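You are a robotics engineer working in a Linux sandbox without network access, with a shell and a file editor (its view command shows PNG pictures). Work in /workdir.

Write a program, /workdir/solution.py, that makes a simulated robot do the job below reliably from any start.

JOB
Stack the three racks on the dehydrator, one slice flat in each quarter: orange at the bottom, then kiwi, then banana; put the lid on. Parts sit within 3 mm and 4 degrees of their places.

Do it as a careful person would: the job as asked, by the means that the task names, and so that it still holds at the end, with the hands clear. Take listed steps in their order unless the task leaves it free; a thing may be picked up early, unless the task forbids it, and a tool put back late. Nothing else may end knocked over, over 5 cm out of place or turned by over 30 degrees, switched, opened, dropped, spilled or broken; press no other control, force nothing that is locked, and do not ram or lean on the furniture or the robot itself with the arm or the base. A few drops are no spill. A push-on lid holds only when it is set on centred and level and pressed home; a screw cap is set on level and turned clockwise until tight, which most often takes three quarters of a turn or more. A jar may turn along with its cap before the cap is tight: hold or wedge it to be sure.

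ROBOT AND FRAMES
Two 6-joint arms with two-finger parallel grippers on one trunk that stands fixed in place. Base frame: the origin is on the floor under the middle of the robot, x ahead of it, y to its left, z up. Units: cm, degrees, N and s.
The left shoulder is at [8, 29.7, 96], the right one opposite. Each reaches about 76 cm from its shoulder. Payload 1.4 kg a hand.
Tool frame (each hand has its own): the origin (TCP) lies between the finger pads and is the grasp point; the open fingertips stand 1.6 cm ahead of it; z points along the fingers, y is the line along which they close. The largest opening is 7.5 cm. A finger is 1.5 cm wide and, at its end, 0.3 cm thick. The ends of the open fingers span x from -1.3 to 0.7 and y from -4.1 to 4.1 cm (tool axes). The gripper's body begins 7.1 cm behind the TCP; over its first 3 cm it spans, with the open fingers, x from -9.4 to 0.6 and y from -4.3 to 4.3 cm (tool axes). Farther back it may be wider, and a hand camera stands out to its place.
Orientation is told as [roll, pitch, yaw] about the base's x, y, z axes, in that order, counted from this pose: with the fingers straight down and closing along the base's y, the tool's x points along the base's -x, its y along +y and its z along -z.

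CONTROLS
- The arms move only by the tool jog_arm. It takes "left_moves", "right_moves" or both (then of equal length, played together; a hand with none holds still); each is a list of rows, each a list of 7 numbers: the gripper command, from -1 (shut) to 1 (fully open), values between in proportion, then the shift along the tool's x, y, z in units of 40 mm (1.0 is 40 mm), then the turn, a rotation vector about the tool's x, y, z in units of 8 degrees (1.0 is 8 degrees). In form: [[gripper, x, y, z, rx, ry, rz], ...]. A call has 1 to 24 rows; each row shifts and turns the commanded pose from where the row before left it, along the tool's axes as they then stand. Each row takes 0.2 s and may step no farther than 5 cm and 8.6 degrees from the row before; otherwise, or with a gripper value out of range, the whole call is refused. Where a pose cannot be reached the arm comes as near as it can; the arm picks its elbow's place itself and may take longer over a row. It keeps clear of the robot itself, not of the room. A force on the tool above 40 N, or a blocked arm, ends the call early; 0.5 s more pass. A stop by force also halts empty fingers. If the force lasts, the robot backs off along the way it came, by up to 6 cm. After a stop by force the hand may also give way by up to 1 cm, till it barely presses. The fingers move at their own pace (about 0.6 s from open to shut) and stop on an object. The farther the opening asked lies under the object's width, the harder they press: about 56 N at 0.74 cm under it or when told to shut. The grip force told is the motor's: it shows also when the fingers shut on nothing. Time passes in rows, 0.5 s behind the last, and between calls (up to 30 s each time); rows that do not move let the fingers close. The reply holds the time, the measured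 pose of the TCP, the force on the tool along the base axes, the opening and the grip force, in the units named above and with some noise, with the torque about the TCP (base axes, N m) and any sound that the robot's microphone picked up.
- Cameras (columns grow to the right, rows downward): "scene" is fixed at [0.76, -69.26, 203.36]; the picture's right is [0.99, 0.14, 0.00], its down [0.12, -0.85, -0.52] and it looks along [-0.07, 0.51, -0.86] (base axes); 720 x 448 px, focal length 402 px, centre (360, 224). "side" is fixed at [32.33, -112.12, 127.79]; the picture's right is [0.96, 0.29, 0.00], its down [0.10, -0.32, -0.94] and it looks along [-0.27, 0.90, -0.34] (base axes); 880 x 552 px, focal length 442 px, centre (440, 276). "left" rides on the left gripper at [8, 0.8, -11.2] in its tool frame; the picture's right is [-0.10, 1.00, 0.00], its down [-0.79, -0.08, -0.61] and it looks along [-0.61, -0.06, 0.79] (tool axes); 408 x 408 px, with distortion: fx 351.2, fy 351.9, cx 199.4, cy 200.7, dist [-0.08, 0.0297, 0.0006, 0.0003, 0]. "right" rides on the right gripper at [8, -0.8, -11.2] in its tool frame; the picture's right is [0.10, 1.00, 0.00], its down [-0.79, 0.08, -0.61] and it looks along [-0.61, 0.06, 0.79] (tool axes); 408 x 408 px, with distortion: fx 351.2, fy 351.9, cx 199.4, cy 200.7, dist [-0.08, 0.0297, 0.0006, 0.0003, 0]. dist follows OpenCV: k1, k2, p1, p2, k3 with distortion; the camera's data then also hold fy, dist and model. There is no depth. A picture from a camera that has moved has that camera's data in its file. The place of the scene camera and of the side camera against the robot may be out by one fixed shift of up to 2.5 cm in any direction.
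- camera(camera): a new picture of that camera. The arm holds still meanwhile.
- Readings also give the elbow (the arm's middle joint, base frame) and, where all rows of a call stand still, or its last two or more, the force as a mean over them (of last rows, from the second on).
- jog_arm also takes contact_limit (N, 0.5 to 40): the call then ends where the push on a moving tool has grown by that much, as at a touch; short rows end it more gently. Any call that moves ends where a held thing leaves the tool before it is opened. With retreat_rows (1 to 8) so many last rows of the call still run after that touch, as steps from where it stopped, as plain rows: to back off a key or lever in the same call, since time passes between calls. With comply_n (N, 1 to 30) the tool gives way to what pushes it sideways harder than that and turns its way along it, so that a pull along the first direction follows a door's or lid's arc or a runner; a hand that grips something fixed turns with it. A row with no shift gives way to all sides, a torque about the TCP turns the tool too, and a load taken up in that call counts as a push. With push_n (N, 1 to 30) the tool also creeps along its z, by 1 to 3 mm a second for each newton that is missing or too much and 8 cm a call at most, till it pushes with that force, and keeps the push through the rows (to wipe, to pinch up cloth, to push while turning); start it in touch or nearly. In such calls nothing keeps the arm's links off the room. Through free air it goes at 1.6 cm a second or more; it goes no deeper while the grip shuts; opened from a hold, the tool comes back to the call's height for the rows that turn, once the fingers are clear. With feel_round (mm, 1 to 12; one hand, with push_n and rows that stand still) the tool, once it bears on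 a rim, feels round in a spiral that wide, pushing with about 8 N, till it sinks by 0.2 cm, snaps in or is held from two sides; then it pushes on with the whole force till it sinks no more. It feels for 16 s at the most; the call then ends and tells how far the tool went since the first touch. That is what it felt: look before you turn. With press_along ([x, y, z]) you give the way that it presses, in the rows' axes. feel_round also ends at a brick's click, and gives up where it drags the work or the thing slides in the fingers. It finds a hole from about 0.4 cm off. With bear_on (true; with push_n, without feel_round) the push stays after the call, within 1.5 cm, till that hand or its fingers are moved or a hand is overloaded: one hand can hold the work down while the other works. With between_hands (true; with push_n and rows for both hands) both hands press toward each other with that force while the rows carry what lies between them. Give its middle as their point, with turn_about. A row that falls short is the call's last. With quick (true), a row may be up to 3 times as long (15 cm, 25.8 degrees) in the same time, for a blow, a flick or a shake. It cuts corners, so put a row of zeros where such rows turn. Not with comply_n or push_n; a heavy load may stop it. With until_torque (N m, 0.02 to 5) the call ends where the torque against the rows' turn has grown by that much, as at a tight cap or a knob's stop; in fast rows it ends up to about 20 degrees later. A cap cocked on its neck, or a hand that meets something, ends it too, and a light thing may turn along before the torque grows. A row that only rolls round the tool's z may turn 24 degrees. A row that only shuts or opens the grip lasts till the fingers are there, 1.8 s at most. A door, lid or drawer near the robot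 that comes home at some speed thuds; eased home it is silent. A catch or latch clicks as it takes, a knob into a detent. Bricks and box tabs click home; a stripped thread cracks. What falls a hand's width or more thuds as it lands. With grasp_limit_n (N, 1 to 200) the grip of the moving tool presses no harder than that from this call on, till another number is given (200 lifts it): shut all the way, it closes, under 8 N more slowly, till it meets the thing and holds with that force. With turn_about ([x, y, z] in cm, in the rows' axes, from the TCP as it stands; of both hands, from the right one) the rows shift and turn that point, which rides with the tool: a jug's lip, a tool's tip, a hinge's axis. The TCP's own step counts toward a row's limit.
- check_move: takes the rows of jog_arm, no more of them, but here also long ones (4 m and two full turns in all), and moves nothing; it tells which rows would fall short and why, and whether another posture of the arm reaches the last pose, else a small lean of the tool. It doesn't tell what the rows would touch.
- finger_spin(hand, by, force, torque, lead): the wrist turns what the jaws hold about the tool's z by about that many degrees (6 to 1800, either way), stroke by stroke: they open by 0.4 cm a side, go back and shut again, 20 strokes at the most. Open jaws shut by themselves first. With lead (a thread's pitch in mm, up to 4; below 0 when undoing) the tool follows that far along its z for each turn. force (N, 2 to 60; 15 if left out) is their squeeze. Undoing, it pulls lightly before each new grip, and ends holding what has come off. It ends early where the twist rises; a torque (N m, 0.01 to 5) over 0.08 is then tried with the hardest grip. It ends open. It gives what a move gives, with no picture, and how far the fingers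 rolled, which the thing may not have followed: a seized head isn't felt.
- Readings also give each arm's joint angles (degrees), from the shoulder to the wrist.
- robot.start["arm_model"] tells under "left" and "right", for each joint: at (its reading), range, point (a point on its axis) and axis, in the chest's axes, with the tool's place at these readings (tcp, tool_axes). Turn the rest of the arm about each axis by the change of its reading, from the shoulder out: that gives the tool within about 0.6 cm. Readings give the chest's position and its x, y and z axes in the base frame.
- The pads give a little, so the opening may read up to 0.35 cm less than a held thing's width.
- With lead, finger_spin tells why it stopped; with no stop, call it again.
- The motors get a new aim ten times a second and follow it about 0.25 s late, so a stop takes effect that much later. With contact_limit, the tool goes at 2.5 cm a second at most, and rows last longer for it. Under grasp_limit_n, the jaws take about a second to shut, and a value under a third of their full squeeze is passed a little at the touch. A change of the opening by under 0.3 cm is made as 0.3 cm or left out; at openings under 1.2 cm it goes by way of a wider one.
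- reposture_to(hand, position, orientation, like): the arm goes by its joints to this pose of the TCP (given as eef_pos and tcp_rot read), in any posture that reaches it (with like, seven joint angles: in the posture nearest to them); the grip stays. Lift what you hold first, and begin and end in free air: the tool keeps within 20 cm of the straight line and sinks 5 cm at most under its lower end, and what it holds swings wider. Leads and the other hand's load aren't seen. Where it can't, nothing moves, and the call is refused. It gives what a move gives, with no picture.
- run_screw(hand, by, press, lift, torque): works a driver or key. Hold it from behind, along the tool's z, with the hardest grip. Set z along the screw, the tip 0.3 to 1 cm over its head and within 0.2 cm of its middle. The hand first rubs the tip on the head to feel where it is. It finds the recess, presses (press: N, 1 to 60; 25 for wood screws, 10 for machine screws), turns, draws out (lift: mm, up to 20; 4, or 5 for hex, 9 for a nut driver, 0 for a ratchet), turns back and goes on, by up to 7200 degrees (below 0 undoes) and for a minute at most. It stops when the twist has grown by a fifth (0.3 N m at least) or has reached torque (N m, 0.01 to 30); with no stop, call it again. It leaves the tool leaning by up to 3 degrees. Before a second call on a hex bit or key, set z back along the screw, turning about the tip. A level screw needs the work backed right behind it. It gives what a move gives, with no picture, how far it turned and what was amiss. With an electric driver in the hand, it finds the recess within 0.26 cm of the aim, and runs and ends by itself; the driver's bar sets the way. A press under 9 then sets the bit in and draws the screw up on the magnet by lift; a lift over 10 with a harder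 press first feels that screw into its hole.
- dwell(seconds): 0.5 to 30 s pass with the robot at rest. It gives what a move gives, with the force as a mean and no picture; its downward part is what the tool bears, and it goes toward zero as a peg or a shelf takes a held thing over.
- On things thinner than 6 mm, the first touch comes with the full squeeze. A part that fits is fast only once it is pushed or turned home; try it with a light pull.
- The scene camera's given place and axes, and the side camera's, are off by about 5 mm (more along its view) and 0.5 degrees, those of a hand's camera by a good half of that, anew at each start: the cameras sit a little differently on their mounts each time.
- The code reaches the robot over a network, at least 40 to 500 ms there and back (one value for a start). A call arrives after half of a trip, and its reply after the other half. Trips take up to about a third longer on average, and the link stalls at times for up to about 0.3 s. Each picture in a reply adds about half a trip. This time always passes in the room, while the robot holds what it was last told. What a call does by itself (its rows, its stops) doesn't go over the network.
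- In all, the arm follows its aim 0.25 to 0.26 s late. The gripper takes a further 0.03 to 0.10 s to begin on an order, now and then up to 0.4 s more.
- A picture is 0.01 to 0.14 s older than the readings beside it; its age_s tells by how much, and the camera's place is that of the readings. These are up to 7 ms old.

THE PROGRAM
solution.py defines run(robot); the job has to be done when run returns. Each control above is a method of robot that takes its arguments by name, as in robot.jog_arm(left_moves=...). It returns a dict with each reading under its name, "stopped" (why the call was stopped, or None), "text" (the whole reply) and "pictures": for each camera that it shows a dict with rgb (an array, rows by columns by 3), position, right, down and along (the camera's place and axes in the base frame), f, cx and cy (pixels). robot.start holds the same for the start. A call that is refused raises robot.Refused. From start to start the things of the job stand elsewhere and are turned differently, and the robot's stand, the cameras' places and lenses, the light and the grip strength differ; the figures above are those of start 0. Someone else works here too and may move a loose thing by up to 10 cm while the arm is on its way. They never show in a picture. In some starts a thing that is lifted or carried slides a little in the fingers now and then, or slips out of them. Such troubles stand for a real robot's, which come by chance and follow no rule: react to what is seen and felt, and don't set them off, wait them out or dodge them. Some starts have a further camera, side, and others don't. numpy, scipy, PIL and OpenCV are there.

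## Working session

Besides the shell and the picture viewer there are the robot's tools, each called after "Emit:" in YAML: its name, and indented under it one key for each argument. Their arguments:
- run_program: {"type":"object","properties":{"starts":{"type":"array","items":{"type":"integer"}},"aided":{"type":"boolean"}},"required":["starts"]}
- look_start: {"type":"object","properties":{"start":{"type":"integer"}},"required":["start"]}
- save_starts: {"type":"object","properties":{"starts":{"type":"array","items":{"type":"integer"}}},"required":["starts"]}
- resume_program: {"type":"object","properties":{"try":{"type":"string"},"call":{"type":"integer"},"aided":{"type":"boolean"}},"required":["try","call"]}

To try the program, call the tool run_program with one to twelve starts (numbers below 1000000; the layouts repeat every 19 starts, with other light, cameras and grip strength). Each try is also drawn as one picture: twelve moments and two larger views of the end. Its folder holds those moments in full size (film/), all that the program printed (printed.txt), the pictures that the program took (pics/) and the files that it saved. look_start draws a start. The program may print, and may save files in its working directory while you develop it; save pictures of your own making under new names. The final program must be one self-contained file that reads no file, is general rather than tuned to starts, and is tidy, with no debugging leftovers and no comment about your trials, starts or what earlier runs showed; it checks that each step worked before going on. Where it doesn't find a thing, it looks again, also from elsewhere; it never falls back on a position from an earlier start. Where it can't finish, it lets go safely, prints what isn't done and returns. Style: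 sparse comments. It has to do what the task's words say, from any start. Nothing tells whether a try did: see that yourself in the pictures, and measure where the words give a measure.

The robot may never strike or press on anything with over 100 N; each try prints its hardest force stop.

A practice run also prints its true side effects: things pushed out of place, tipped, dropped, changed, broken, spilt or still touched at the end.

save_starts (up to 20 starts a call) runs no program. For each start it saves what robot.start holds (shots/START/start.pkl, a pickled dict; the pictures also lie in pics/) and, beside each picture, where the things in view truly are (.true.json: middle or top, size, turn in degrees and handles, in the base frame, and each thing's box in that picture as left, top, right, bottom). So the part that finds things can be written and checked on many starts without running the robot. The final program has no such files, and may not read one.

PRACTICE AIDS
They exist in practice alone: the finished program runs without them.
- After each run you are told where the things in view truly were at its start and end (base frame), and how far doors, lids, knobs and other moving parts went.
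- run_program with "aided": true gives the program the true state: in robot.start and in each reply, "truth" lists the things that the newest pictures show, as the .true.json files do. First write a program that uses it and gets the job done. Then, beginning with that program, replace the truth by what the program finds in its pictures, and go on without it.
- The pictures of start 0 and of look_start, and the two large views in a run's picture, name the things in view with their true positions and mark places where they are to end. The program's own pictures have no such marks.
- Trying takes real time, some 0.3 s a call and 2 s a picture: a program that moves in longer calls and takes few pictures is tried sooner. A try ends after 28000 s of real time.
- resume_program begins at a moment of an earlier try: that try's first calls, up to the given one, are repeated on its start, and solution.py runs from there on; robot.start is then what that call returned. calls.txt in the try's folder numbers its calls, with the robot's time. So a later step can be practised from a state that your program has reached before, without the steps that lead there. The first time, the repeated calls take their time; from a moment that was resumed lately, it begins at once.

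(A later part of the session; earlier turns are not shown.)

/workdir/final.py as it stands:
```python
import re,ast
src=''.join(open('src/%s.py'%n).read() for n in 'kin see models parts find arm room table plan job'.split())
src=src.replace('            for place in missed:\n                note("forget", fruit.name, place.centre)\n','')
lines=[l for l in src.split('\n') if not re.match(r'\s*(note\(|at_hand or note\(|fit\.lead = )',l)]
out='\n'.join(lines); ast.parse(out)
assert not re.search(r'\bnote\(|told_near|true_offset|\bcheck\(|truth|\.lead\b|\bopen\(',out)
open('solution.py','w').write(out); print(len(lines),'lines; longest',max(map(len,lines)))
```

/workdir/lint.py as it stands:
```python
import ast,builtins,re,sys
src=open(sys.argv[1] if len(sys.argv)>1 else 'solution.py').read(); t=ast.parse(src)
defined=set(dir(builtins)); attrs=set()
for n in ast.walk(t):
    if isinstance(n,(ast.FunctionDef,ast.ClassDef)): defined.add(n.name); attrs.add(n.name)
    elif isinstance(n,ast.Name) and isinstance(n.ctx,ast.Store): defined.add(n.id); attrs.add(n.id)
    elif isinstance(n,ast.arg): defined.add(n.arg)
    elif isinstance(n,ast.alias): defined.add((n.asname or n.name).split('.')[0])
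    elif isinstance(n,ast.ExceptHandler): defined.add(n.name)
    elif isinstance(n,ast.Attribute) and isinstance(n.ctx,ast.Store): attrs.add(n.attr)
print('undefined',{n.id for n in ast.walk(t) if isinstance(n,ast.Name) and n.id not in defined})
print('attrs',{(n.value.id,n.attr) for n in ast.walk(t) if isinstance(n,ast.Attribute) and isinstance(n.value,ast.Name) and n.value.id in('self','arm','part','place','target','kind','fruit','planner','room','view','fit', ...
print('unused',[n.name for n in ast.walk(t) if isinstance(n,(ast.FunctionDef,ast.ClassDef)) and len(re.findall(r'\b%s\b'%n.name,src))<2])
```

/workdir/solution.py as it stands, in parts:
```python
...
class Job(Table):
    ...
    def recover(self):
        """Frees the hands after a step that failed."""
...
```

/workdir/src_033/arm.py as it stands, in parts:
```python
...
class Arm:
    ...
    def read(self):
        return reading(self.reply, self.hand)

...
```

```bash
cd /workdir && sed -n 1881,2400p solution.py
```

```text
            fit = part.kind.measure(view, guess)
            fit = fit and fit.turned_toward(heading(guess[:3, 0]), part.kind.period)
        off = distance(guess, fit.frame)[0] if fit else math.inf
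        if not (soft and off < 1 or arm.holds()):
            raise Trouble(f"the {part.kind.name} slipped out")
        if off < 2:
            seen = arm.mount @ fit.local
            if soft:
                # A slice's distance from the camera is less sure than its bearing, and it swings level as it is set down.
                ray = seen[:3, 3] - arm.mount[:3, 3]
                ray /= np.linalg.norm(ray)
                seen = shifted(seen, -0.5 * ray * np.clip((seen - held)[:3, 3] @ ray, -0.3, 0.3))
                seen = pose(held[:3, :3], seen[:3, 3] + (held - seen)[:3, 2] * 0.4 * (distance(seen, held)[1] > 5))
            arm.held = part, seen

    def put_yaw(self, arm, target):
        room, held = self.room(), inv(arm.held[1])
        yaws = range(0, 360, 5 if isinstance(target.kind, Fruit) else 90)
        worth, yaw = max((merit(room, arm, target.frame @ pose(turn(yaw)) @ held, target.opening, target.hover), yaw) for yaw in yaws)
        if not np.isfinite(worth):
            raise Trouble(f"the {target.kind.name} cannot be put down as it is held")
        return pose(turn(yaw))

    def put(self, arm, target):
        spin = self.put_yaw(arm, target)
        (self.lay if isinstance(target.kind, Fruit) else self.seat)(arm, target, spin)
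        part, held = arm.held
        part.height, part.sighting, part.in_rack, part.fixes = target.place().height, None, None, 0
        part.put(arm.tool @ held)
        if isinstance(part.kind, Fruit):
            part.put(pose(None, target.centre))
            part.in_rack = target.local[:3, 3] if target.exact else None
        self.loose.append(part)
        arm.held = None
        arm.grip(target.opening)
        arm.move(shifted(arm.tool, (target.hover + 0.5) * UP), step=1.5, rest=1)

    def lay(self, arm, target, spin):
        part, frame = arm.held[0], target.frame
        hover = shifted(frame @ spin @ inv(arm.held[1]), target.hover * UP)
        # The hand keeps on in one direction, so that the play of its joints is the same for the picture and the laying.
        bearing = heading(target.centre - arm.kin.foot)
        lead = turn(bearing) @ [-0.6, math.copysign(0.8, wrap(heading(part.centre - arm.kin.foot) - bearing)), 0]
        self.go(arm, shifted(hover, (2.5 * lead + UP) * target.exact))
        arm.move(shifted(hover, lead * target.exact), step=0.6, rest=1)
        view = arm.look()
        self.measure_load(arm, view)
        view.hide_slice(part.kind, arm.tool @ arm.held[1])
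        before = target.centre
        shown = self.observe(view, before, 10)
        if shown and target.exact:
            frame = levelled(self.top.seen @ target.local)
        if apart(before, target.centre) > 1 or not Planner(self).is_free(target, part, 0):
            raise Trouble(f"the place for the {part.kind.name} has changed")
        goal = frame @ spin @ inv(arm.held[1])
        arm.reach(shifted(goal, (target.hover - 0.5) * UP), 0.3, step=0.6)
        arm.reach(shifted(goal, 0.7 * UP), 0.15)
        arm.reach(shifted(goal, 0.15 * UP), 0.1, step=0.4)
        for _ in range(2 if target.exact else 0):
            miss = self.sight_over(arm, target)
            shown = shown or miss.any() or self.just_checked
            if not shown:
                self.top.sighting = None
                raise Trouble("the rack does not show")
            if not 0.08 < np.linalg.norm(miss) < 0.7:
                break
            goal = shifted(goal, (arm.tool - goal)[:3, 3] * [1, 1, 0] - miss)
            arm.reach(shifted(goal, 0.15 * UP), 0.06)

    def sight_over(self, arm, target):
        """How far a held slice is to the side of its place, if one picture shows both."""
        view = arm.look()
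        self.measure_load(arm, view)
        held = arm.tool @ arm.held[1]
        view.hide_slice(target.kind, held)
        rack = self.sight(self.top, view, 0)
        return (held - rack.frame @ target.local)[:3, 3] * [1, 1, 0] if rack else np.zeros(3)

    def seat(self, arm, target, spin):
        self.go(arm, shifted(target.frame @ spin @ inv(arm.held[1]), target.hover * UP))
        self.measure_load(arm, arm.look())
        goal = target.frame @ spin @ inv(arm.held[1])
        arm.reach(shifted(goal, 1.3 * UP), 0.12)
        for limit in (6, 12, 18):
            if not arm.move(shifted(goal, 0.2 * UP), step=0.25, rest=1, contact_limit=limit):
                break
        if target.exact and arm.tool[2, 3] < goal[2, 3] + 0.45:
            arm.reach(shifted(goal, 0.2 * UP), 0.08)
        # The soft arm slides outward as it bears down.
        press = turn(heading(target.centre - arm.kin.foot)) @ [-0.07, 0, -0.1 if target.exact else -0.4]
        arm.move(shifted(goal, press), step=0.2, rest=1, contact_limit=6)
        self.measure_load(arm, arm.look())
        if target.exact and not self.sits(arm.tool @ arm.held[1], target.frame):
            raise Trouble(f"the {target.kind.name} did not go down")
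        if target.exact and self.top.kind is Base:
            self.draw_base(arm)

    def draw_base(self, arm):
        """Slides the dehydrator closer, by the rack just set on it, no farther than its far quarters call for."""
        base = self.top
        for _ in range(3):
            shifts = [self.inward(point, 59.7, 0, 12) for point in apply(base.frame, Rack.quarters)]
            wanted = max(shifts, key=np.linalg.norm)
            ways = [turn(heading(sum(shifts)) + aside)[:, 0] for aside in range(-45, 46, 5)]
            shift = max((way * Planner(self).free_run(base, way, 1.08 * np.linalg.norm(wanted) + 0.15) for way in ways),
                        key=lambda shift: shift @ sum(shifts))
            if np.linalg.norm(shift) < 0.9:
                return
            start = arm.tool
            arm.haul(shift)
            self.calibration.release(base)
            base.sighting, base.frame = None, shifted(base.frame, (arm.tool - start)[:3, 3] * [1, 1, 0])
            self.drag = 0.11 * shift / np.linalg.norm(shift)
            self.measure_load(arm, arm.look())

    def carry(self, move):
        self.take(move)
        self.put(move.arm, move.target)
        self.mishaps.pop()

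    def recover(self):
        """Frees the hands after a step that failed."""
        for arm in self.arms:
            if arm.held and arm.holds():
                part = arm.held[0]
                try:
                    arm.move(shifted(arm.tool, 2 * UP))
                    self.put(arm, Target(part.kind, part, np.eye(4), exact=False))
                except Trouble:
                    if arm.holds():
                        arm.move(pose(arm.tool[:3, :3], [*arm.tool[:2, 3], self.height + 1.5]), step=0.5, contact_limit=8)
            if arm.held:
                self.lose(arm)
            for _ in range(3):
                if self.room().clearance(arm, arm.tool) < 2:
                    arm.rise(2.5)

    def lose(self, arm):
        """Notes where a part may have fallen; a large one counts as lying right below until it has been looked for."""
        part, frame = arm.held[0], levelled(arm.tool @ arm.held[1])
        self.hints += [(part.kind, point) for point in np.linspace(part.centre, frame[:3, 3], 4)]
        arm.held = None
        arm.grip(arm.gap + 1.5)
        if not isinstance(part.kind, Fruit):
            while self.room().distances(apply(frame, shell(part.kind)) + 0.8 * UP).min() > 1:
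                frame = shifted(frame, -0.2 * UP)
            self.loose.append(Place(part.kind, frame))

    def persist(self, step):
        """Repeats a step until it says that its work is done."""
        failures = 0
        for _ in range(45):
            try:
                if step():
                    return
                failures = 0
            except Trouble as trouble:
                self.recover()
                failures += 1
                if failures == 9:
                    raise
        raise Trouble("too many tries failed")

    def account_for(self, kind, count, least):
        """Looks where parts were lost while some of a kind are missing, and everywhere if too few are left."""
        for part in self.all(kind):
            if not part.sighting and not isinstance(kind, Fruit):
                self.revisit(part, self.nearer_arm(part.centre))
        points = {tuple(np.round(point[:2] / 8)): point for lost, point in self.hints if lost is kind}
        self.hints = [hint for hint in self.hints if hint[0] is not kind]
        for (away, turned), point in itertools.product(((26, 0), (32, 30), (26, -30)), reversed(points.values())):
            if len(self.all(kind)) < count:
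                point = np.array([*point[:2], self.top.centre[2] if self.over_stack(point) else self.height + 1])
                arm = self.nearer_arm(point)
                self.face(arm, point, away, turned=turned)
                if isinstance(kind, Fruit):
                    self.observe(arm.look(), point, 18)
                else:
                    self.find_fallen(kind, arm.look(), point)
        self.search(kind, least)
        if len(self.all(kind)) < least:
            raise Trouble(f"no {kind.name} was found")

    # -- the racks and the lid

    def draw_closer(self, pull):
        arm, part, planned = pull.arm, pull.part, pull.part.centre.copy()
        self.mishaps.append(pull.start)
        self.approach(arm, part, shifted(backed(pull.start, 3), 3 * UP), CLAW)
        start, end = (shifted(tool, part.likely[:3, 3] - planned) for tool in (pull.start, pull.end))
        way = (end - start)[:3, 3] * [1, 1, 0] / apart(start[:3, 3], end[:3, 3])
        if part.kind is not Lid:
            arm.reach(shifted(start, 2.2 * UP), 0.3)
            arm.reach(start, 0.2)
            arm.move(end, step=0.8, rest=1, contact_limit=20)
        else:
            press = pose(rot([0, math.radians(4), 0]), [1.9, 0, 0.3])
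            arm.reach(shifted(start, 0.5 * UP), 0.2)
            arm.move(start, start @ press, end @ press, step=0.5, rest=1)
        self.calibration.release(part)
        part.sighting, part.frame = None, shifted(part.frame, (arm.tool - start)[:3, 3] * [0.9, 0.9, 0])
        free = shifted(arm.tool, -0.6 * way * (part.kind is not Lid))
        arm.move(free, shifted(free, 3.5 * UP), step=1.5)
        if self.revisit(part, arm) and apart(planned, part.centre) > 1:
            self.mishaps.pop()

    def inward(self, point, easy, least, most):
        """The shift that brings a point within `easy` of the nearer arm."""
        foot = self.nearer_arm(point).kin.foot
        return turn(heading(foot - point))[:, 0] * np.clip(apart(foot, point) - easy, least, most)

    def sits(self, frame, seat):
        """Whether a part in this pose has sunk into its seat all round."""
        rim = apply(inv(seat) @ frame, circle(HALF, 0, 4))
        return rim[:, 2].max() < 0.45 and np.linalg.norm(rim.mean(axis=0)) < 0.7

    def toward_axis(self):
        """A small shift from the middle of the top rack that keeps the stack plumb over the dehydrator."""
        lowest = next((place for place in self.stack if place.sighting), self.top)
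        offset = apply(inv(self.top.frame), lowest.centre - self.drag * (lowest.kind is Rack)) * [1, 1, 0]
        return np.clip(offset, -0.17, 0.17) * (np.linalg.norm(offset) < 0.6)

    def add(self, kind, fruit):
        """One step toward the next rack or the lid, over a rack that is full of a fruit. True once it sits."""
        count = 4 - len(self.stack) if kind is Rack else 1
        self.account_for(kind, count, 0)
        if not any(self.over_stack(part.centre, 14) for part in self.all(kind)):
            if not fruit:
                self.check_top()
            elif not self.fill(fruit):
                return False
        self.account_for(kind, count, 1)
        rise = self.SEATS[self.top.kind] + kind.origin - Rack.origin
        seat, planner = Target(kind, self.top, pose(None, rise * UP + self.toward_axis())), Planner(self)
        parts = sorted(self.all(kind), key=lambda part: apart(self.left.kin.foot, part.centre))
        for part in parts:
            if self.over_stack(part.centre, 14):
                part.height = seat.place().height
                if not self.revisit(part, self.left):
                    return False
                if self.sits(part.seen, self.top.seen @ seat.local):
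                    self.loose = [place for place in self.loose if not self.over_stack(place.centre)]
                    self.stack.append(part)
                    return True
                parts = [part]
                break
        stops = [Target(kind, bay, pose(None, UP * (kind.origin - bay.height)), exact=False) for bay in self.bays]
        if self.tray and kind is Lid:
            play = np.maximum(Tray.half - HALF - 2, 0)
            stops += [Target(kind, self.tray, pose(None, [*share * play, kind.origin + Tray.floor]), exact=False) for share in (-1, 0, 1)]
        if self.over_stack(parts[0].centre, 14):
            move = planner.relay(parts[0], stops, [seat]) or planner.move(parts[0], seat)
        else:
            move = best(planner.move(part, seat) for part in parts)
            if not move and kind is Lid:
                move = planner.relay(parts[0], stops, [seat])
        if move:
            self.carry(move)
            if move.target is not seat:
                self.revisit(move.part, self.nearer_arm(move.part.centre))
            return False
        if not any(np.isfinite(planner.merits(arm, seat, None)).any() for arm in self.arms):
            raise Trouble(f"the {Base.name} is out of reach")
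        pull = best(planner.pull(part, self.inward(part.centre, 56 if kind is Rack else 62, 5.5, 17.5)) for part in parts)
        if not pull:
            raise Trouble(f"the {kind.name} is out of reach")
        self.draw_closer(pull)
        return False

    # -- the slices

    def stops(self, fruit, support, spots, spacing):
        """Those spots on a support that are free and lie best for both arms, as places to hand a slice over."""
        points = apply(support.frame, spots)

        def distances(point):
            return np.linalg.norm((points - point)[:, :2], axis=1)

        cost = sum(np.maximum(distances(arm.kin.foot) - easy, 0) ** 2 for arm, easy in ((self.left, 45), (self.right, 56)))
        cost[self.room(support).elbow_room(points - fruit.origin * UP) < fruit.radius + spacing / 2] = math.inf
        stops = []
        while len(stops) < 6 and np.isfinite(cost).any():
            stops.append(Target(fruit, support, pose(None, spots[cost.argmin()]), exact=False))
            cost[distances(stops[-1].centre) < spacing] = math.inf
        return stops

    def tray_stops(self, fruit):
        spans = [np.linspace(-half, half, round(4 * half)) for half in Tray.half - fruit.radius - 1.4]
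        spots = np.array([[x, y, Tray.floor + fruit.origin] for x in spans[0] for y in spans[1]])
        return self.stops(fruit, self.tray, spots, 2) if self.tray else []

    def table_stops(self, fruit):
        """The table is sure to lie between the things that have stood on it."""
        feet = [apply(place.frame, shell(place.kind)) for place in (self.top, self.tray, *self.bays) if place]
        hull = cv2.convexHull(np.vstack(feet)[:, :2].astype(np.float32))
        spots = [[x, y, fruit.origin] for x in range(15, 70) for y in range(-35, 36)
                 if cv2.pointPolygonTest(hull, (x, y), True) > fruit.radius]
        return self.stops(fruit, Place(Tray, pose(None, self.height * UP)), np.array(spots), 3)

    def fill(self, fruit):
        """One step toward a full top rack. True once each quarter has its slice, flat in its middle."""
        middles = Rack.quarters + fruit.origin * UP + self.toward_axis() / 2
        quarters = [Target(fruit, self.top, pose(None, middle)) for middle in middles]

        def laid(within):
            return {quarter: part for quarter in quarters for part in self.all(fruit)
                    if np.linalg.norm(part.centre - quarter.centre) < within and tilt(part.seen) < 6}

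        def anew(part, quarter):
            """A slice that is laid again tends to err as before, so it is aimed a little the other way."""
            miss = apply(inv(quarter.frame), part.centre) * [1, 1, 0]
            return Target(fruit, self.top, shifted(quarter.local, -0.35 * miss * (np.linalg.norm(miss) < 0.35)))

        self.filled.discard(fruit)
        self.just_checked = not self.top.sighting
        if self.just_checked:
            self.check_top()
        self.account_for(fruit, 4, min(len(laid(1.0)) + 1, 4))
        done = laid(1.0)
        if len(done) == 4:
            self.check_top()
            if len(self.all(fruit)) < 4:
                return False
            done = laid(self.tolerance[fruit])
            if len(done) == 4:
                self.filled.add(fruit)
                self.tolerance[fruit] = max(self.tolerance[fruit], 0.25)
                return True
            self.tolerance[fruit] = min(self.tolerance[fruit] + 0.015, 0.3)
        planner = Planner(self)
        empty = [quarter for quarter in quarters if quarter not in done]
        parts = [part for part in self.all(fruit) if part not in done.values()]
        strays = [part for part in parts if self.over_stack(part.centre)]
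        if strays:
            move = best(planner.move(part, anew(part, quarter)) for part in strays for quarter in empty)
        else:
            moves = [[planner.move(part, quarter) for quarter in empty] for part in parts]
            scores = np.array([[move.merit if move else -5 for move in row] for row in moves]).reshape(len(parts), len(empty))
            move = best(moves[i][j] for i, j in zip(*optimize.linear_sum_assignment(-scores)))
        for enough, find_stops, planner in ((3, self.tray_stops, planner), (2.4, self.table_stops, planner),
                                            (-5, self.tray_stops, Planner(self, cramped=True))):
            if not move or move.merit < enough and not strays:
                stops = find_stops(fruit)
                move = best([move, *(planner.relay(part, stops, empty) for part in strays or parts)])
        move = move or Planner(self).make_way(done, parts, empty)
        if not move:
            for part in parts:
                self.revisit(part, self.nearer_arm(part.centre))
            raise Trouble(f"no {fruit.name} slice can be brought to its quarter")
        self.carry(move)
        if not self.glimpse(move.part, move.arm.look()):
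            self.revisit(move.part, move.arm)
        return False

    # -- the whole job

    def do(self):
        self.persist(self.survey)
        for kind, fruit in LAYERS:
            self.persist(functools.partial(self.add, kind, fruit))

    def undone(self):
        for kind, fruit in LAYERS[max(len(self.stack) - 1, 0):]:
            if fruit and fruit not in self.filled:
                yield f"the {fruit.name} slices"
            yield f"the {kind.name} over the {fruit.name if fruit else Base.name}"

    def withdraw(self):
        for arm in self.arms:
            self.park(arm)
        return True


def run(robot):
    job = Job(robot)
    try:
        job.do()
    except Trouble as trouble:
        print(f"Stopped because {trouble}. Not done: {', '.join(job.undone())}.")
    try:
        job.persist(job.withdraw)
    except Trouble as trouble:
        print(f"The arms are not parked because {trouble}.")
```

```bash
cd /workdir && python3 - <<'E'
s=open('final.py').read()
s=s.replace("out='\\n'.join(lines); ast.parse(out)","out='\\n'.join(lines).replace('except Trouble as trouble:\\n                self.recover()','except Trouble:\\n                self.recover()'); ast.parse(out)")
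open('final.py','w').write(s)
E
python3 final.py && python3 lint.py && grep -n "as trouble" solution.py && cp solution.py final_A.py && cp -r src src_038
```

```text
2264 lines; longest 138
undefined set()
attrs {('kind', 'astype')}
unused []
2258:    except Trouble as trouble:
2262:    except Trouble as trouble:
```

Emit:
run_program:
  starts: [200,201,202,203,204,205,206,207,208,209,210,211]

```text
start 200: the program ran to its end; ended at 1165 s after 622 calls; force stops 0; side effects: none; picture: runs/039_start200/film.png
truly, at the start (base frame, cm): dehydrator base middle [55.4, 7.8, 78.2], turned -81.0 degrees; drying rack middle [49.2, 34.2, 76.0], turned -96.0 degrees; orange slice middle [55.2, -9.3, 75.0], turned 87.0 degrees; orange slice middle [54.8, -16.6, 75.0], turned 137.0 degrees; orange slice middle [54.4, -24.0, 75.0], turned -173.0 degrees; orange slice middle [54.0, -31.4, 75.0], turned -123.0 degrees; drying rack middle [72.2, 32.1, 76.0], turned -88.0 degrees; kiwi slice middle [48.3, -8.9, 75.0], turned 87.0 degrees; kiwi slice middle [47.8, -16.2, 75.0], turned 137.0 degrees; kiwi slice middle [47.4, -23.6, 75.0], turned -173.0 degrees; kiwi slice middle [47.0, -31.0, 75.0], turned -123.0 degrees; drying rack middle [52.2, 58.2, 76.0], turned -134.0 degrees; banana slice middle [42.3, -8.5, 75.1], turned 87.0 degrees; banana slice middle [39.6, -17.8, 75.1], turned 58.0 degrees; banana slice middle [41.4, -23.3, 75.1], turned -173.0 degrees; banana slice middle [40.5, -28.5, 75.1], turned -97.0 degrees
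truly, at the end (base frame, cm): dehydrator base middle [55.4, 7.8, 78.2], turned -81.0 degrees; drying rack middle [55.5, 7.7, 87.1], turned -171.0 degrees; orange slice middle [50.5, 11.4, 82.7], turned 170.0 degrees; orange slice middle [51.9, 2.8, 82.7], turned 156.0 degrees; orange slice middle [59.0, 12.8, 82.7], turned -5.0 degrees; drying rack middle [55.6, 7.8, 90.4], turned -81.0 degrees; kiwi slice middle [59.2, 12.8, 86.0], turned 125.0 degrees; kiwi slice middle [60.4, 4.2, 86.0], turned 162.0 degrees; kiwi slice middle [50.4, 11.4, 86.0], turned -165.0 degrees; kiwi slice middle [51.7, 2.8, 86.0], turned -84.0 degrees; drying rack middle [55.5, 7.8, 83.8], turned -171.0 degrees; banana slice middle [50.5, 11.4, 89.4], turned 106.0 degrees; banana slice middle [59.1, 12.8, 89.4], turned 77.0 degrees; banana slice middle [60.4, 4.1, 89.4], turned 176.0 degrees; banana slice middle [51.7, 2.7, 89.4], turned -88.0 degrees; dehydrator lid middle [55.5, 7.9, 93.6], turned -81.0 degrees

start 201: the program ran to its end; ended at 2330 s after 1051 calls; force stops 0; side effects: none; picture: runs/039_start201/film.png
truly, at the start (base frame, cm): dehydrator base middle [35.7, 37.0, 78.2], turned -103.0 degrees; drying rack middle [35.5, 61.0, 76.0], turned -93.0 degrees; orange slice middle [39.1, 20.3, 75.0], turned 83.0 degrees; orange slice middle [38.2, 13.0, 75.0], turned 133.0 degrees; orange slice middle [37.3, 5.6, 75.0], turned -177.0 degrees; orange slice middle [36.4, -1.7, 75.0], turned -127.0 degrees; drying rack middle [59.7, 62.8, 76.0], turned -81.0 degrees; kiwi slice middle [32.1, 21.1, 75.0], turned 83.0 degrees; kiwi slice middle [31.2, 13.8, 75.0], turned 133.0 degrees; kiwi slice middle [30.3, 6.4, 75.0], turned -177.0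 degrees; kiwi slice middle [29.4, -0.9, 75.0], turned -127.0 degrees; drying rack middle [39.5, 82.0, 76.0], turned -4.0 degrees; banana slice middle [24.5, 20.7, 75.1], turned -177.0 degrees; banana slice middle [25.3, 14.5, 75.1], turned 133.0 degrees; banana slice middle [24.4, 7.2, 75.1], turned -177.0 degrees; banana slice middle [23.5, -0.2, 75.1], turned -127.0 degrees
truly, at the end (base frame, cm): dehydrator base middle [35.7, 37.0, 78.2], turned -103.0 degrees; drying rack middle [35.7, 37.0, 83.8], turned -103.0 degrees; orange slice middle [41.0, 40.4, 82.7], turned -165.0 degrees; orange slice middle [39.0, 31.7, 82.7], turned 164.0 degrees; orange slice middle [32.5, 42.3, 82.7], turned -61.0 degrees; drying rack middle [35.7, 37.0, 90.4], turned -103.0 degrees; kiwi slice middle [32.5, 42.2, 86.0], turned -160.0 degrees; kiwi slice middle [39.2, 31.7, 86.0], turned 175.0 degrees; kiwi slice middle [41.0, 40.3, 86.0], turned -41.0 degrees; drying rack middle [35.8, 37.0, 87.1], turned -13.0 degrees; banana slice middle [24.5, 20.7, 75.1], turned -177.0 degrees; banana slice middle [41.1, 40.3, 89.4], turned -150.0 degrees; banana slice middle [39.0, 31.8, 89.4], turned -104.0 degrees; banana slice middle [30.3, 33.7, 89.4], turned -50.0 degrees; dehydrator lid middle [55.1, 6.5, 75.9], turned -108.0 degrees
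Stopped because no banana was found. Not done: the banana slices, the lid over the banana.

start 202: the program ran to its end; ended at 1726 s after 936 calls; force stops 0; side effects: none; picture: runs/039_start202/film.png
truly, at the start (base frame, cm): dehydrator base middle [56.8, 2.7, 78.2], turned -93.0 degrees; drying rack middle [55.1, 24.4, 76.0], turned -89.0 degrees; orange slice middle [57.9, -15.3, 75.0], turned 89.0 degrees; orange slice middle [57.8, -22.7, 75.0], turned 139.0 degrees; orange slice middle [57.6, -30.1, 75.0], turned -171.0 degrees; orange slice middle [57.5, -37.5, 75.0], turned -121.0 degrees; drying rack middle [77.0, 26.1, 76.0], turned -97.0 degrees; kiwi slice middle [50.9, -15.1, 75.0], turned 89.0 degrees; kiwi slice middle [50.8, -22.5, 75.0], turned 139.0 degrees; kiwi slice middle [50.6, -29.9, 75.0], turned -171.0 degrees; kiwi slice middle [50.5, -37.3, 75.0], turned -121.0 degrees; drying rack middle [56.1, 48.6, 76.0], turned 91.0 degrees; banana slice middle [42.7, -17.5, 75.1], turned -107.0 degrees; banana slice middle [42.6, -23.7, 75.1], turned 151.0 degrees; banana slice middle [44.6, -29.8, 75.1], turned -171.0 degrees; banana slice middle [44.5, -37.2, 75.1], turned -121.0 degrees
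truly, at the end (base frame, cm): dehydrator base middle [54.6, 2.6, 78.2], turned -93.0 degrees; drying rack middle [54.5, 2.6, 83.8], turned -93.0 degrees; orange slice middle [59.3, 6.7, 82.7], turned 110.0 degrees; orange slice middle [50.4, 7.2, 82.7], turned 127.0 degrees; orange slice middle [58.6, -2.1, 82.7], turned -112.0 degrees; orange slice middle [50.0, -1.7, 82.7], turned -104.0 degrees; drying rack middle [54.5, 2.4, 90.4], turned -93.0 degrees; kiwi slice middle [59.1, 6.6, 86.0], turned 101.0 degrees; kiwi slice middle [49.9, -1.7, 86.0], turned 117.0 degrees; kiwi slice middle [58.8, -2.1, 86.0], turned -139.0 degrees; kiwi slice middle [50.4, 7.0, 86.0], turned -104.0 degrees; drying rack middle [54.6, 2.5, 87.1], turned -3.0 degrees; banana slice middle [58.8, 6.6, 89.4], turned -51.0 degrees; banana slice middle [58.4, -2.2, 89.4], turned 160.0 degrees; banana slice middle [50.4, 6.9, 89.4], turned -105.0 degrees; banana slice middle [49.9, -1.8, 89.4], turned -126.0 degrees

start 203: the program ran to its end; ended at 810 s after 451 calls; force stops 0; side effects: none; picture: runs/039_start203/film.png
truly, at the start (base frame, cm): dehydrator base middle [40.8, 37.3, 78.2], turned -99.0 degrees; drying rack middle [41.1, 58.1, 76.0], turned -92.0 degrees; orange slice middle [46.7, 19.7, 75.0], turned 85.0 degrees; orange slice middle [46.1, 12.3, 75.0], turned 135.0 degrees; orange slice middle [45.4, 4.9, 75.0], turned -175.0 degrees; orange slice middle [46.2, -3.7, 75.0], turned -155.0 degrees; drying rack middle [63.2, 63.5, 76.0], turned -99.0 degrees; kiwi slice middle [39.8, 20.3, 75.0], turned 85.0 degrees; kiwi slice middle [39.1, 12.9, 75.0], turned 135.0 degrees; kiwi slice middle [38.5, 5.5, 75.0], turned -175.0 degrees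; kiwi slice middle [37.8, -1.8, 75.0], turned -125.0 degrees; drying rack middle [43.6, 78.7, 76.0], turned -94.0 degrees; banana slice middle [33.8, 20.8, 75.1], turned 85.0 degrees; banana slice middle [33.1, 13.4, 75.1], turned 135.0 degrees; banana slice middle [32.5, 6.1, 75.1], turned -175.0 degrees; banana slice middle [31.9, -1.3, 75.1], turned -125.0 degrees
truly, at the end (base frame, cm): dehydrator base middle [40.8, 37.3, 78.2], turned -99.0 degrees; drying rack middle [40.8, 37.2, 83.8], turned -100.0 degrees; orange slice middle [37.3, 42.4, 82.7], turned -106.0 degrees; orange slice middle [44.4, 32.2, 82.7], turned -155.0 degrees; drying rack middle [40.9, 37.3, 90.4], turned -100.0 degrees; kiwi slice middle [37.2, 42.3, 86.0], turned 75.0 degrees; kiwi slice middle [44.5, 32.3, 86.0], turned 116.0 degrees; kiwi slice middle [35.7, 33.7, 86.0], turned -99.0 degrees; kiwi slice middle [45.9, 40.8, 86.0], turned -29.0 degrees; drying rack middle [40.8, 37.3, 87.1], turned -100.0 degrees; banana slice middle [44.5, 32.3, 89.4], turned 106.0 degrees; banana slice middle [46.0, 40.8, 89.4], turned 176.0 degrees; banana slice middle [35.9, 33.7, 89.4], turned -139.0 degrees; banana slice middle [37.3, 42.3, 89.4], turned -65.0 degrees; dehydrator lid middle [40.8, 37.3, 93.6], turned 81.0 degrees

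start 204: the program ran to its end; ended at 1128 s after 650 calls; force stops 0; side effects: none; picture: runs/039_start204/film.png
truly, at the start (base frame, cm): dehydrator base middle [55.0, 11.9, 78.2], turned 1.0 degrees; drying rack middle [50.8, 35.0, 76.0], turned -98.0 degrees; orange slice middle [55.0, -5.7, 75.0], turned 81.0 degrees; orange slice middle [53.9, -13.0, 75.0], turned 131.0 degrees; orange slice middle [52.7, -20.3, 75.0], turned -179.0 degrees; orange slice middle [51.6, -27.6, 75.0], turned -129.0 degrees; drying rack middle [74.9, 34.9, 76.0], turned 81.0 degrees; kiwi slice middle [48.1, -4.6, 75.0], turned 81.0 degrees; kiwi slice middle [46.9, -11.9, 75.0], turned 131.0 degrees; kiwi slice middle [45.8, -19.2, 75.0], turned -179.0 degrees; kiwi slice middle [44.7, -26.6, 75.0], turned -129.0 degrees; drying rack middle [56.1, 54.7, 76.0], turned -99.0 degrees; banana slice middle [42.1, -3.7, 75.1], turned 81.0 degrees; banana slice middle [41.0, -11.0, 75.1], turned 131.0 degrees; banana slice middle [39.9, -18.3, 75.1], turned -179.0 degrees; banana slice middle [38.8, -25.7, 75.1], turned -129.0 degrees
truly, at the end (base frame, cm): dehydrator base middle [55.0, 11.9, 78.2], turned 1.0 degrees; drying rack middle [55.1, 11.8, 87.1], turned -179.0 degrees; orange slice middle [59.4, 16.1, 82.7], turned 147.0 degrees; orange slice middle [59.6, 7.4, 82.7], turned 126.0 degrees; orange slice middle [50.5, 7.5, 82.7], turned 171.0 degrees; orange slice middle [50.5, 16.1, 82.7], turned -77.0 degrees; drying rack middle [55.1, 11.8, 90.4], turned 0.0 degrees; kiwi slice middle [50.7, 16.2, 86.0], turned 147.0 degrees; kiwi slice middle [59.2, 16.3, 86.0], turned -163.0 degrees; kiwi slice middle [59.4, 7.5, 86.0], turned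 -153.0 degrees; kiwi slice middle [50.6, 7.3, 86.0], turned -162.0 degrees; drying rack middle [55.1, 11.8, 83.8], turned -180.0 degrees; banana slice middle [50.7, 16.2, 89.4], turned 118.0 degrees; banana slice middle [50.6, 7.5, 89.4], turned 157.0 degrees; banana slice middle [59.4, 7.5, 89.4], turned -153.0 degrees; banana slice middle [59.6, 16.3, 89.4], turned -73.0 degrees

start 205: the program ran to its end; ended at 992 s after 572 calls; force stops 0; side effects: none; picture: runs/039_start205/film.png
truly, at the start (base frame, cm): dehydrator base middle [52.0, 30.3, 78.2], turned -96.0 degrees; drying rack middle [50.4, 51.8, 76.0], turned -96.0 degrees; orange slice middle [55.0, 12.2, 75.0], turned 89.0 degrees; orange slice middle [54.9, 4.8, 75.0], turned 139.0 degrees; orange slice middle [54.8, -2.6, 75.0], turned -171.0 degrees; orange slice middle [54.7, -10.0, 75.0], turned -121.0 degrees; drying rack middle [71.6, 53.2, 76.0], turned -99.0 degrees; kiwi slice middle [48.0, 12.3, 75.0], turned 89.0 degrees; kiwi slice middle [47.9, 4.9, 75.0], turned 139.0 degrees; kiwi slice middle [47.8, -2.5, 75.0], turned -171.0 degrees; kiwi slice middle [47.7, -9.9, 75.0], turned -121.0 degrees; drying rack middle [50.4, 72.3, 76.0], turned -90.0 degrees; banana slice middle [40.7, 11.2, 75.1], turned 47.0 degrees; banana slice middle [41.9, 5.0, 75.1], turned 139.0 degrees; banana slice middle [41.8, -2.4, 75.1], turned -171.0 degrees; banana slice middle [41.7, -9.8, 75.1], turned -121.0 degrees
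truly, at the end (base frame, cm): dehydrator base middle [52.0, 30.3, 78.2], turned -96.0 degrees; drying rack middle [52.0, 30.3, 83.8], turned -6.0 degrees; orange slice middle [47.2, 26.4, 82.7], turned 2.0 degrees; orange slice middle [48.1, 35.1, 82.7], turned -167.0 degrees; orange slice middle [56.1, 25.5, 82.7], turned 167.0 degrees; orange slice middle [56.8, 34.2, 82.7], turned -42.0 degrees; drying rack middle [52.0, 30.3, 90.4], turned -96.0 degrees; kiwi slice middle [47.1, 26.5, 86.0], turned 92.0 degrees; kiwi slice middle [48.1, 35.1, 86.0], turned 177.0 degrees; kiwi slice middle [56.8, 34.3, 86.0], turned -102.0 degrees; kiwi slice middle [55.9, 25.5, 86.0], turned -127.0 degrees; drying rack middle [52.0, 30.4, 87.1], turned -96.0 degrees; banana slice middle [47.2, 26.4, 89.4], turned 50.0 degrees; banana slice middle [48.1, 35.0, 89.4], turned 177.0 degrees; banana slice middle [56.8, 34.2, 89.4], turned -128.0 degrees; banana slice middle [55.8, 25.5, 89.4], turned -78.0 degrees

start 206: the program ran to its end; ended at 980 s after 530 calls; force stops 0; side effects: none; picture: runs/039_start206/film.png
truly, at the start (base frame, cm): dehydrator base middle [49.5, 29.9, 78.2], turned 88.0 degrees; drying rack middle [47.9, 50.4, 76.0], turned -90.0 degrees; orange slice middle [56.0, 14.1, 75.0], turned 92.0 degrees; orange slice middle [56.2, 6.8, 75.0], turned 142.0 degrees; orange slice middle [56.4, -0.6, 75.0], turned -168.0 degrees; orange slice middle [56.7, -8.0, 75.0], turned -118.0 degrees; drying rack middle [69.6, 56.5, 76.0], turned -86.0 degrees; kiwi slice middle [49.0, 13.9, 75.0], turned 92.0 degrees; kiwi slice middle [49.2, 6.5, 75.0], turned 142.0 degrees; kiwi slice middle [49.4, -0.9, 75.0], turned -168.0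 degrees; kiwi slice middle [49.7, -8.3, 75.0], turned -118.0 degrees; drying rack middle [48.3, 75.8, 76.0], turned -87.0 degrees; banana slice middle [40.9, 12.5, 75.1], turned -148.0 degrees; banana slice middle [43.2, 6.3, 75.1], turned 142.0 degrees; banana slice middle [43.4, -1.1, 75.1], turned -168.0 degrees; banana slice middle [43.4, -6.2, 75.1], turned 176.0 degrees
truly, at the end (base frame, cm): dehydrator base middle [49.5, 29.9, 78.2], turned 88.0 degrees; drying rack middle [49.5, 29.9, 83.8], turned -92.0 degrees; orange slice middle [45.1, 25.8, 82.7], turned 24.0 degrees; orange slice middle [45.4, 34.4, 82.7], turned -161.0 degrees; orange slice middle [53.6, 25.6, 82.7], turned 174.0 degrees; orange slice middle [54.0, 34.1, 82.7], turned -23.0 degrees; drying rack middle [49.5, 29.9, 90.4], turned -92.0 degrees; kiwi slice middle [44.9, 25.6, 86.0], turned 164.0 degrees; kiwi slice middle [45.2, 34.5, 86.0], turned 179.0 degrees; kiwi slice middle [53.9, 34.1, 86.0], turned -86.0 degrees; kiwi slice middle [53.7, 25.4, 86.0], turned -111.0 degrees; drying rack middle [49.5, 29.9, 87.1], turned -92.0 degrees; banana slice middle [45.0, 25.6, 89.4], turned -156.0 degrees; banana slice middle [45.3, 34.4, 89.4], turned 179.0 degrees; banana slice middle [53.7, 25.3, 89.4], turned -136.0 degrees; banana slice middle [54.1, 34.1, 89.4], turned -143.0 degrees

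start 207: the program ran to its end; ended at 1160 s after 679 calls; force stops 0; side effects: none; picture: runs/039_start207/film.png
truly, at the start (base frame, cm): dehydrator base middle [53.8, 21.7, 78.2], turned -106.0 degrees; drying rack middle [53.9, 42.9, 76.0], turned -101.0 degrees; orange slice middle [57.9, 4.8, 75.0], turned 81.0 degrees; orange slice middle [56.7, -2.5, 75.0], turned 131.0 degrees; orange slice middle [55.5, -9.8, 75.0], turned -179.0 degrees; orange slice middle [54.4, -17.1, 75.0], turned -129.0 degrees; drying rack middle [77.8, 41.2, 76.0], turned -92.0 degrees; kiwi slice middle [51.0, 5.9, 75.0], turned 81.0 degrees; kiwi slice middle [49.8, -1.4, 75.0], turned 131.0 degrees; kiwi slice middle [48.6, -8.7, 75.0], turned -179.0 degrees; kiwi slice middle [47.5, -16.0, 75.0], turned -129.0 degrees; drying rack middle [64.1, 73.0, 76.0], turned -47.0 degrees; banana slice middle [45.0, 6.9, 75.1], turned 81.0 degrees; banana slice middle [41.5, -1.5, 75.1], turned 93.0 degrees; banana slice middle [42.0, -9.5, 75.1], turned 158.0 degrees; banana slice middle [39.6, -16.5, 75.1], turned -108.0 degrees
truly, at the end (base frame, cm): dehydrator base middle [53.8, 21.7, 78.2], turned -106.0 degrees; drying rack middle [53.8, 21.7, 83.8], turned -106.0 degrees; orange slice middle [48.4, 18.7, 82.7], turned 122.0 degrees; orange slice middle [56.7, 16.3, 82.7], turned 158.0 degrees; orange slice middle [50.7, 27.1, 82.7], turned -125.0 degrees; drying rack middle [53.8, 21.7, 90.4], turned -106.0 degrees; kiwi slice middle [56.7, 16.4, 86.0], turned -6.0 degrees; kiwi slice middle [48.5, 18.7, 86.0], turned 143.0 degrees; kiwi slice middle [50.8, 27.2, 86.0], turned -146.0 degrees; kiwi slice middle [59.2, 24.7, 86.0], turned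 -66.0 degrees; drying rack middle [53.9, 21.7, 87.1], turned -106.0 degrees; banana slice middle [48.4, 18.7, 89.4], turned 94.0 degrees; banana slice middle [50.9, 27.1, 89.4], turned 95.0 degrees; banana slice middle [56.6, 16.3, 89.4], turned -179.0 degrees; banana slice middle [59.3, 24.6, 89.4], turned -63.0 degrees; dehydrator lid middle [53.7, 21.7, 93.6], turned 74.0 degrees

start 208: the program ran to its end; ended at 1094 s after 620 calls; force stops 0; side effects: none; picture: runs/039_start208/film.png
truly, at the start (base frame, cm): dehydrator base middle [53.6, 16.9, 78.2], turned -93.0 degrees; drying rack middle [52.0, 42.2, 76.0], turned -86.0 degrees; orange slice middle [58.5, 1.6, 75.0], turned 87.0 degrees; orange slice middle [58.1, -5.7, 75.0], turned 137.0 degrees; orange slice middle [57.6, -13.1, 75.0], turned -173.0 degrees; orange slice middle [57.2, -20.5, 75.0], turned -123.0 degrees; drying rack middle [73.9, 40.2, 76.0], turned 175.0 degrees; kiwi slice middle [51.5, 2.1, 75.0], turned 87.0 degrees; kiwi slice middle [51.1, -5.3, 75.0], turned 137.0 degrees; kiwi slice middle [50.6, -12.7, 75.0], turned -173.0 degrees; kiwi slice middle [50.2, -20.1, 75.0], turned -123.0 degrees; drying rack middle [52.4, 64.5, 76.0], turned 176.0 degrees; banana slice middle [45.5, 2.4, 75.1], turned 87.0 degrees; banana slice middle [45.1, -5.0, 75.1], turned 137.0 degrees; banana slice middle [44.7, -12.4, 75.1], turned -173.0 degrees; banana slice middle [44.2, -19.7, 75.1], turned -123.0 degrees
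truly, at the end (base frame, cm): dehydrator base middle [53.6, 16.9, 78.2], turned -93.0 degrees; drying rack middle [53.7, 16.9, 83.8], turned 177.0 degrees; orange slice middle [58.2, 21.0, 82.7], turned -139.0 degrees; orange slice middle [49.1, 12.8, 82.7], turned 156.0 degrees; orange slice middle [49.5, 21.5, 82.7], turned -114.0 degrees; drying rack middle [53.6, 17.0, 90.4], turned 177.0 degrees; kiwi slice middle [58.3, 21.0, 86.0], turned 93.0 degrees; kiwi slice middle [48.9, 12.8, 86.0], turned 153.0 degrees; kiwi slice middle [57.8, 12.3, 86.0], turned -166.0 degrees; kiwi slice middle [49.7, 21.5, 86.0], turned -95.0 degrees; drying rack middle [53.7, 16.9, 87.1], turned 87.0 degrees; banana slice middle [49.4, 21.7, 89.4], turned 124.0 degrees; banana slice middle [49.0, 13.0, 89.4], turned 153.0 degrees; banana slice middle [58.3, 21.1, 89.4], turned -127.0 degrees; banana slice middle [57.7, 12.4, 89.4], turned -92.0 degrees; dehydrator lid middle [53.6, 17.0, 93.6], turned -94.0 degrees

start 209: the program ran to its end; ended at 1000 s after 551 calls; force stops 0; side effects: none; picture: runs/039_start209/film.png
truly, at the start (base frame, cm): dehydrator base middle [49.5, 28.6, 78.2], turned 95.0 degrees; drying rack middle [44.2, 48.3, 76.0], turned -81.0 degrees; orange slice middle [55.4, 11.0, 75.0], turned 97.0 degrees; orange slice middle [56.3, 3.7, 75.0], turned 147.0 degrees; orange slice middle [57.2, -3.7, 75.0], turned -163.0 degrees; orange slice middle [69.5, -11.7, 74.5], turned -106.0 degrees; drying rack middle [65.8, 59.0, 76.0], turned -84.0 degrees; kiwi slice middle [48.4, 10.2, 75.0], turned 97.0 degrees; kiwi slice middle [49.3, 2.8, 75.0], turned 147.0 degrees; kiwi slice middle [50.3, -4.5, 75.0], turned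 -163.0 degrees; kiwi slice middle [51.2, -11.9, 75.0], turned -113.0 degrees; drying rack middle [40.6, 77.7, 76.0], turned -77.0 degrees; banana slice middle [40.7, 6.4, 75.1], turned 14.0 degrees; banana slice middle [41.4, 0.5, 75.1], turned 44.0 degrees; banana slice middle [44.3, -5.3, 75.1], turned -163.0 degrees; banana slice middle [45.2, -12.6, 75.1], turned -113.0 degrees
truly, at the end (base frame, cm): dehydrator base middle [49.5, 28.6, 78.2], turned 95.0 degrees; drying rack middle [49.6, 28.6, 83.8], turned -175.0 degrees; orange slice middle [54.3, 24.7, 82.7], turned 7.0 degrees; orange slice middle [45.6, 24.0, 82.7], turned 156.0 degrees; orange slice middle [53.5, 33.3, 82.7], turned -84.0 degrees; orange slice middle [44.7, 32.6, 82.7], turned -40.0 degrees; drying rack middle [49.5, 28.6, 90.4], turned -85.0 degrees; kiwi slice middle [53.5, 33.4, 86.0], turned -173.0 degrees; kiwi slice middle [45.5, 24.0, 86.0], turned 172.0 degrees; kiwi slice middle [44.9, 32.7, 86.0], turned -108.0 degrees; kiwi slice middle [54.2, 24.7, 86.0], turned -99.0 degrees; drying rack middle [49.6, 28.6, 87.1], turned -175.0 degrees; banana slice middle [45.6, 23.8, 89.4], turned -5.0 degrees; banana slice middle [44.8, 32.6, 89.4], turned 39.0 degrees; banana slice middle [54.3, 24.6, 89.4], turned -129.0 degrees; banana slice middle [53.6, 33.3, 89.4], turned -58.0 degrees

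start 210: the program ran to its end; ended at 908 s after 550 calls; force stops 0; side effects: none; picture: runs/039_start210/film.png
truly, at the start (base frame, cm): dehydrator base middle [50.6, 27.7, 78.2], turned -89.0 degrees; drying rack middle [48.6, 51.5, 76.0], turned -94.0 degrees; orange slice middle [56.1, 9.2, 75.0], turned 87.0 degrees; orange slice middle [55.8, 1.8, 75.0], turned 137.0 degrees; orange slice middle [55.4, -5.6, 75.0], turned -173.0 degrees; orange slice middle [55.0, -13.0, 75.0], turned -123.0 degrees; drying rack middle [72.8, 58.5, 76.0], turned -177.0 degrees; kiwi slice middle [49.1, 9.6, 75.0], turned 87.0 degrees; kiwi slice middle [48.8, 2.2, 75.0], turned 137.0 degrees; kiwi slice middle [48.4, -5.2, 75.0], turned -173.0 degrees; kiwi slice middle [48.0, -12.6, 75.0], turned -123.0 degrees; drying rack middle [49.1, 74.2, 76.0], turned -15.0 degrees; banana slice middle [43.2, 9.9, 75.1], turned 87.0 degrees; banana slice middle [42.8, 2.5, 75.1], turned 137.0 degrees; banana slice middle [42.4, -4.9, 75.1], turned -173.0 degrees; banana slice middle [42.0, -12.3, 75.1], turned -123.0 degrees
truly, at the end (base frame, cm): dehydrator base middle [50.6, 27.7, 78.2], turned -89.0 degrees; drying rack middle [50.7, 27.7, 83.8], turned -90.0 degrees; orange slice middle [46.3, 32.2, 82.7], turned -162.0 degrees; orange slice middle [54.9, 23.4, 82.7], turned 178.0 degrees; orange slice middle [55.0, 32.1, 82.7], turned -42.0 degrees; drying rack middle [50.6, 27.8, 90.4], turned -180.0 degrees; kiwi slice middle [46.3, 32.1, 86.0], turned 85.0 degrees; kiwi slice middle [55.0, 32.1, 86.0], turned -147.0 degrees; kiwi slice middle [55.0, 23.5, 86.0], turned -177.0 degrees; kiwi slice middle [46.3, 23.4, 86.0], turned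 -83.0 degrees; drying rack middle [50.7, 27.8, 87.1], turned -90.0 degrees; banana slice middle [55.0, 32.2, 89.4], turned 118.0 degrees; banana slice middle [46.3, 32.2, 89.4], turned -178.0 degrees; banana slice middle [46.2, 23.4, 89.4], turned -142.0 degrees; banana slice middle [55.0, 23.4, 89.4], turned -83.0 degrees; dehydrator lid middle [50.5, 27.8, 93.6], turned 90.0 degrees

start 211: the program ran to its end; ended at 882 s after 538 calls; force stops 0; side effects: none; picture: runs/039_start211/film.png
truly, at the start (base frame, cm): dehydrator base middle [38.4, 40.6, 78.2], turned -48.0 degrees; drying rack middle [21.3, 57.2, 76.0], turned -62.0 degrees; orange slice middle [50.5, 27.2, 75.0], turned 122.0 degrees; orange slice middle [54.4, 20.9, 75.0], turned 172.0 degrees; orange slice middle [58.3, 14.6, 75.0], turned -138.0 degrees; orange slice middle [62.1, 8.3, 75.0], turned -88.0 degrees; drying rack middle [40.4, 68.1, 76.0], turned 39.0 degrees; kiwi slice middle [44.6, 23.5, 75.0], turned 122.0 degrees; kiwi slice middle [48.4, 17.2, 75.0], turned 172.0 degrees; kiwi slice middle [52.3, 10.9, 75.0], turned -138.0 degrees; kiwi slice middle [56.2, 4.6, 75.0], turned -88.0 degrees; drying rack middle [10.2, 79.5, 76.0], turned 106.0 degrees; banana slice middle [39.4, 20.4, 75.1], turned 122.0 degrees; banana slice middle [43.3, 14.1, 75.1], turned 172.0 degrees; banana slice middle [47.2, 7.8, 75.1], turned -138.0 degrees; banana slice middle [51.1, 1.5, 75.1], turned -88.0 degrees
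truly, at the end (base frame, cm): dehydrator base middle [38.4, 40.6, 78.2], turned -48.0 degrees; drying rack middle [38.4, 40.6, 87.1], turned -138.0 degrees; orange slice middle [38.8, 46.8, 82.7], turned -55.0 degrees; orange slice middle [44.6, 40.2, 82.7], turned -75.0 degrees; drying rack middle [38.4, 40.6, 90.4], turned -49.0 degrees; kiwi slice middle [38.0, 34.3, 86.0], turned -147.0 degrees; kiwi slice middle [32.2, 40.9, 86.0], turned -167.0 degrees; kiwi slice middle [38.7, 46.7, 86.0], turned -35.0 degrees; kiwi slice middle [44.6, 40.2, 86.0], turned -56.0 degrees; drying rack middle [38.5, 40.6, 83.8], turned 42.0 degrees; banana slice middle [32.3, 40.9, 89.4], turned 164.0 degrees; banana slice middle [38.9, 46.8, 89.4], turned -142.0 degrees; banana slice middle [44.6, 40.2, 89.4], turned -81.0 degrees; banana slice middle [38.0, 34.4, 89.4], turned -62.0 degrees; dehydrator lid middle [38.4, 40.6, 93.6], turned -139.0 degrees
```

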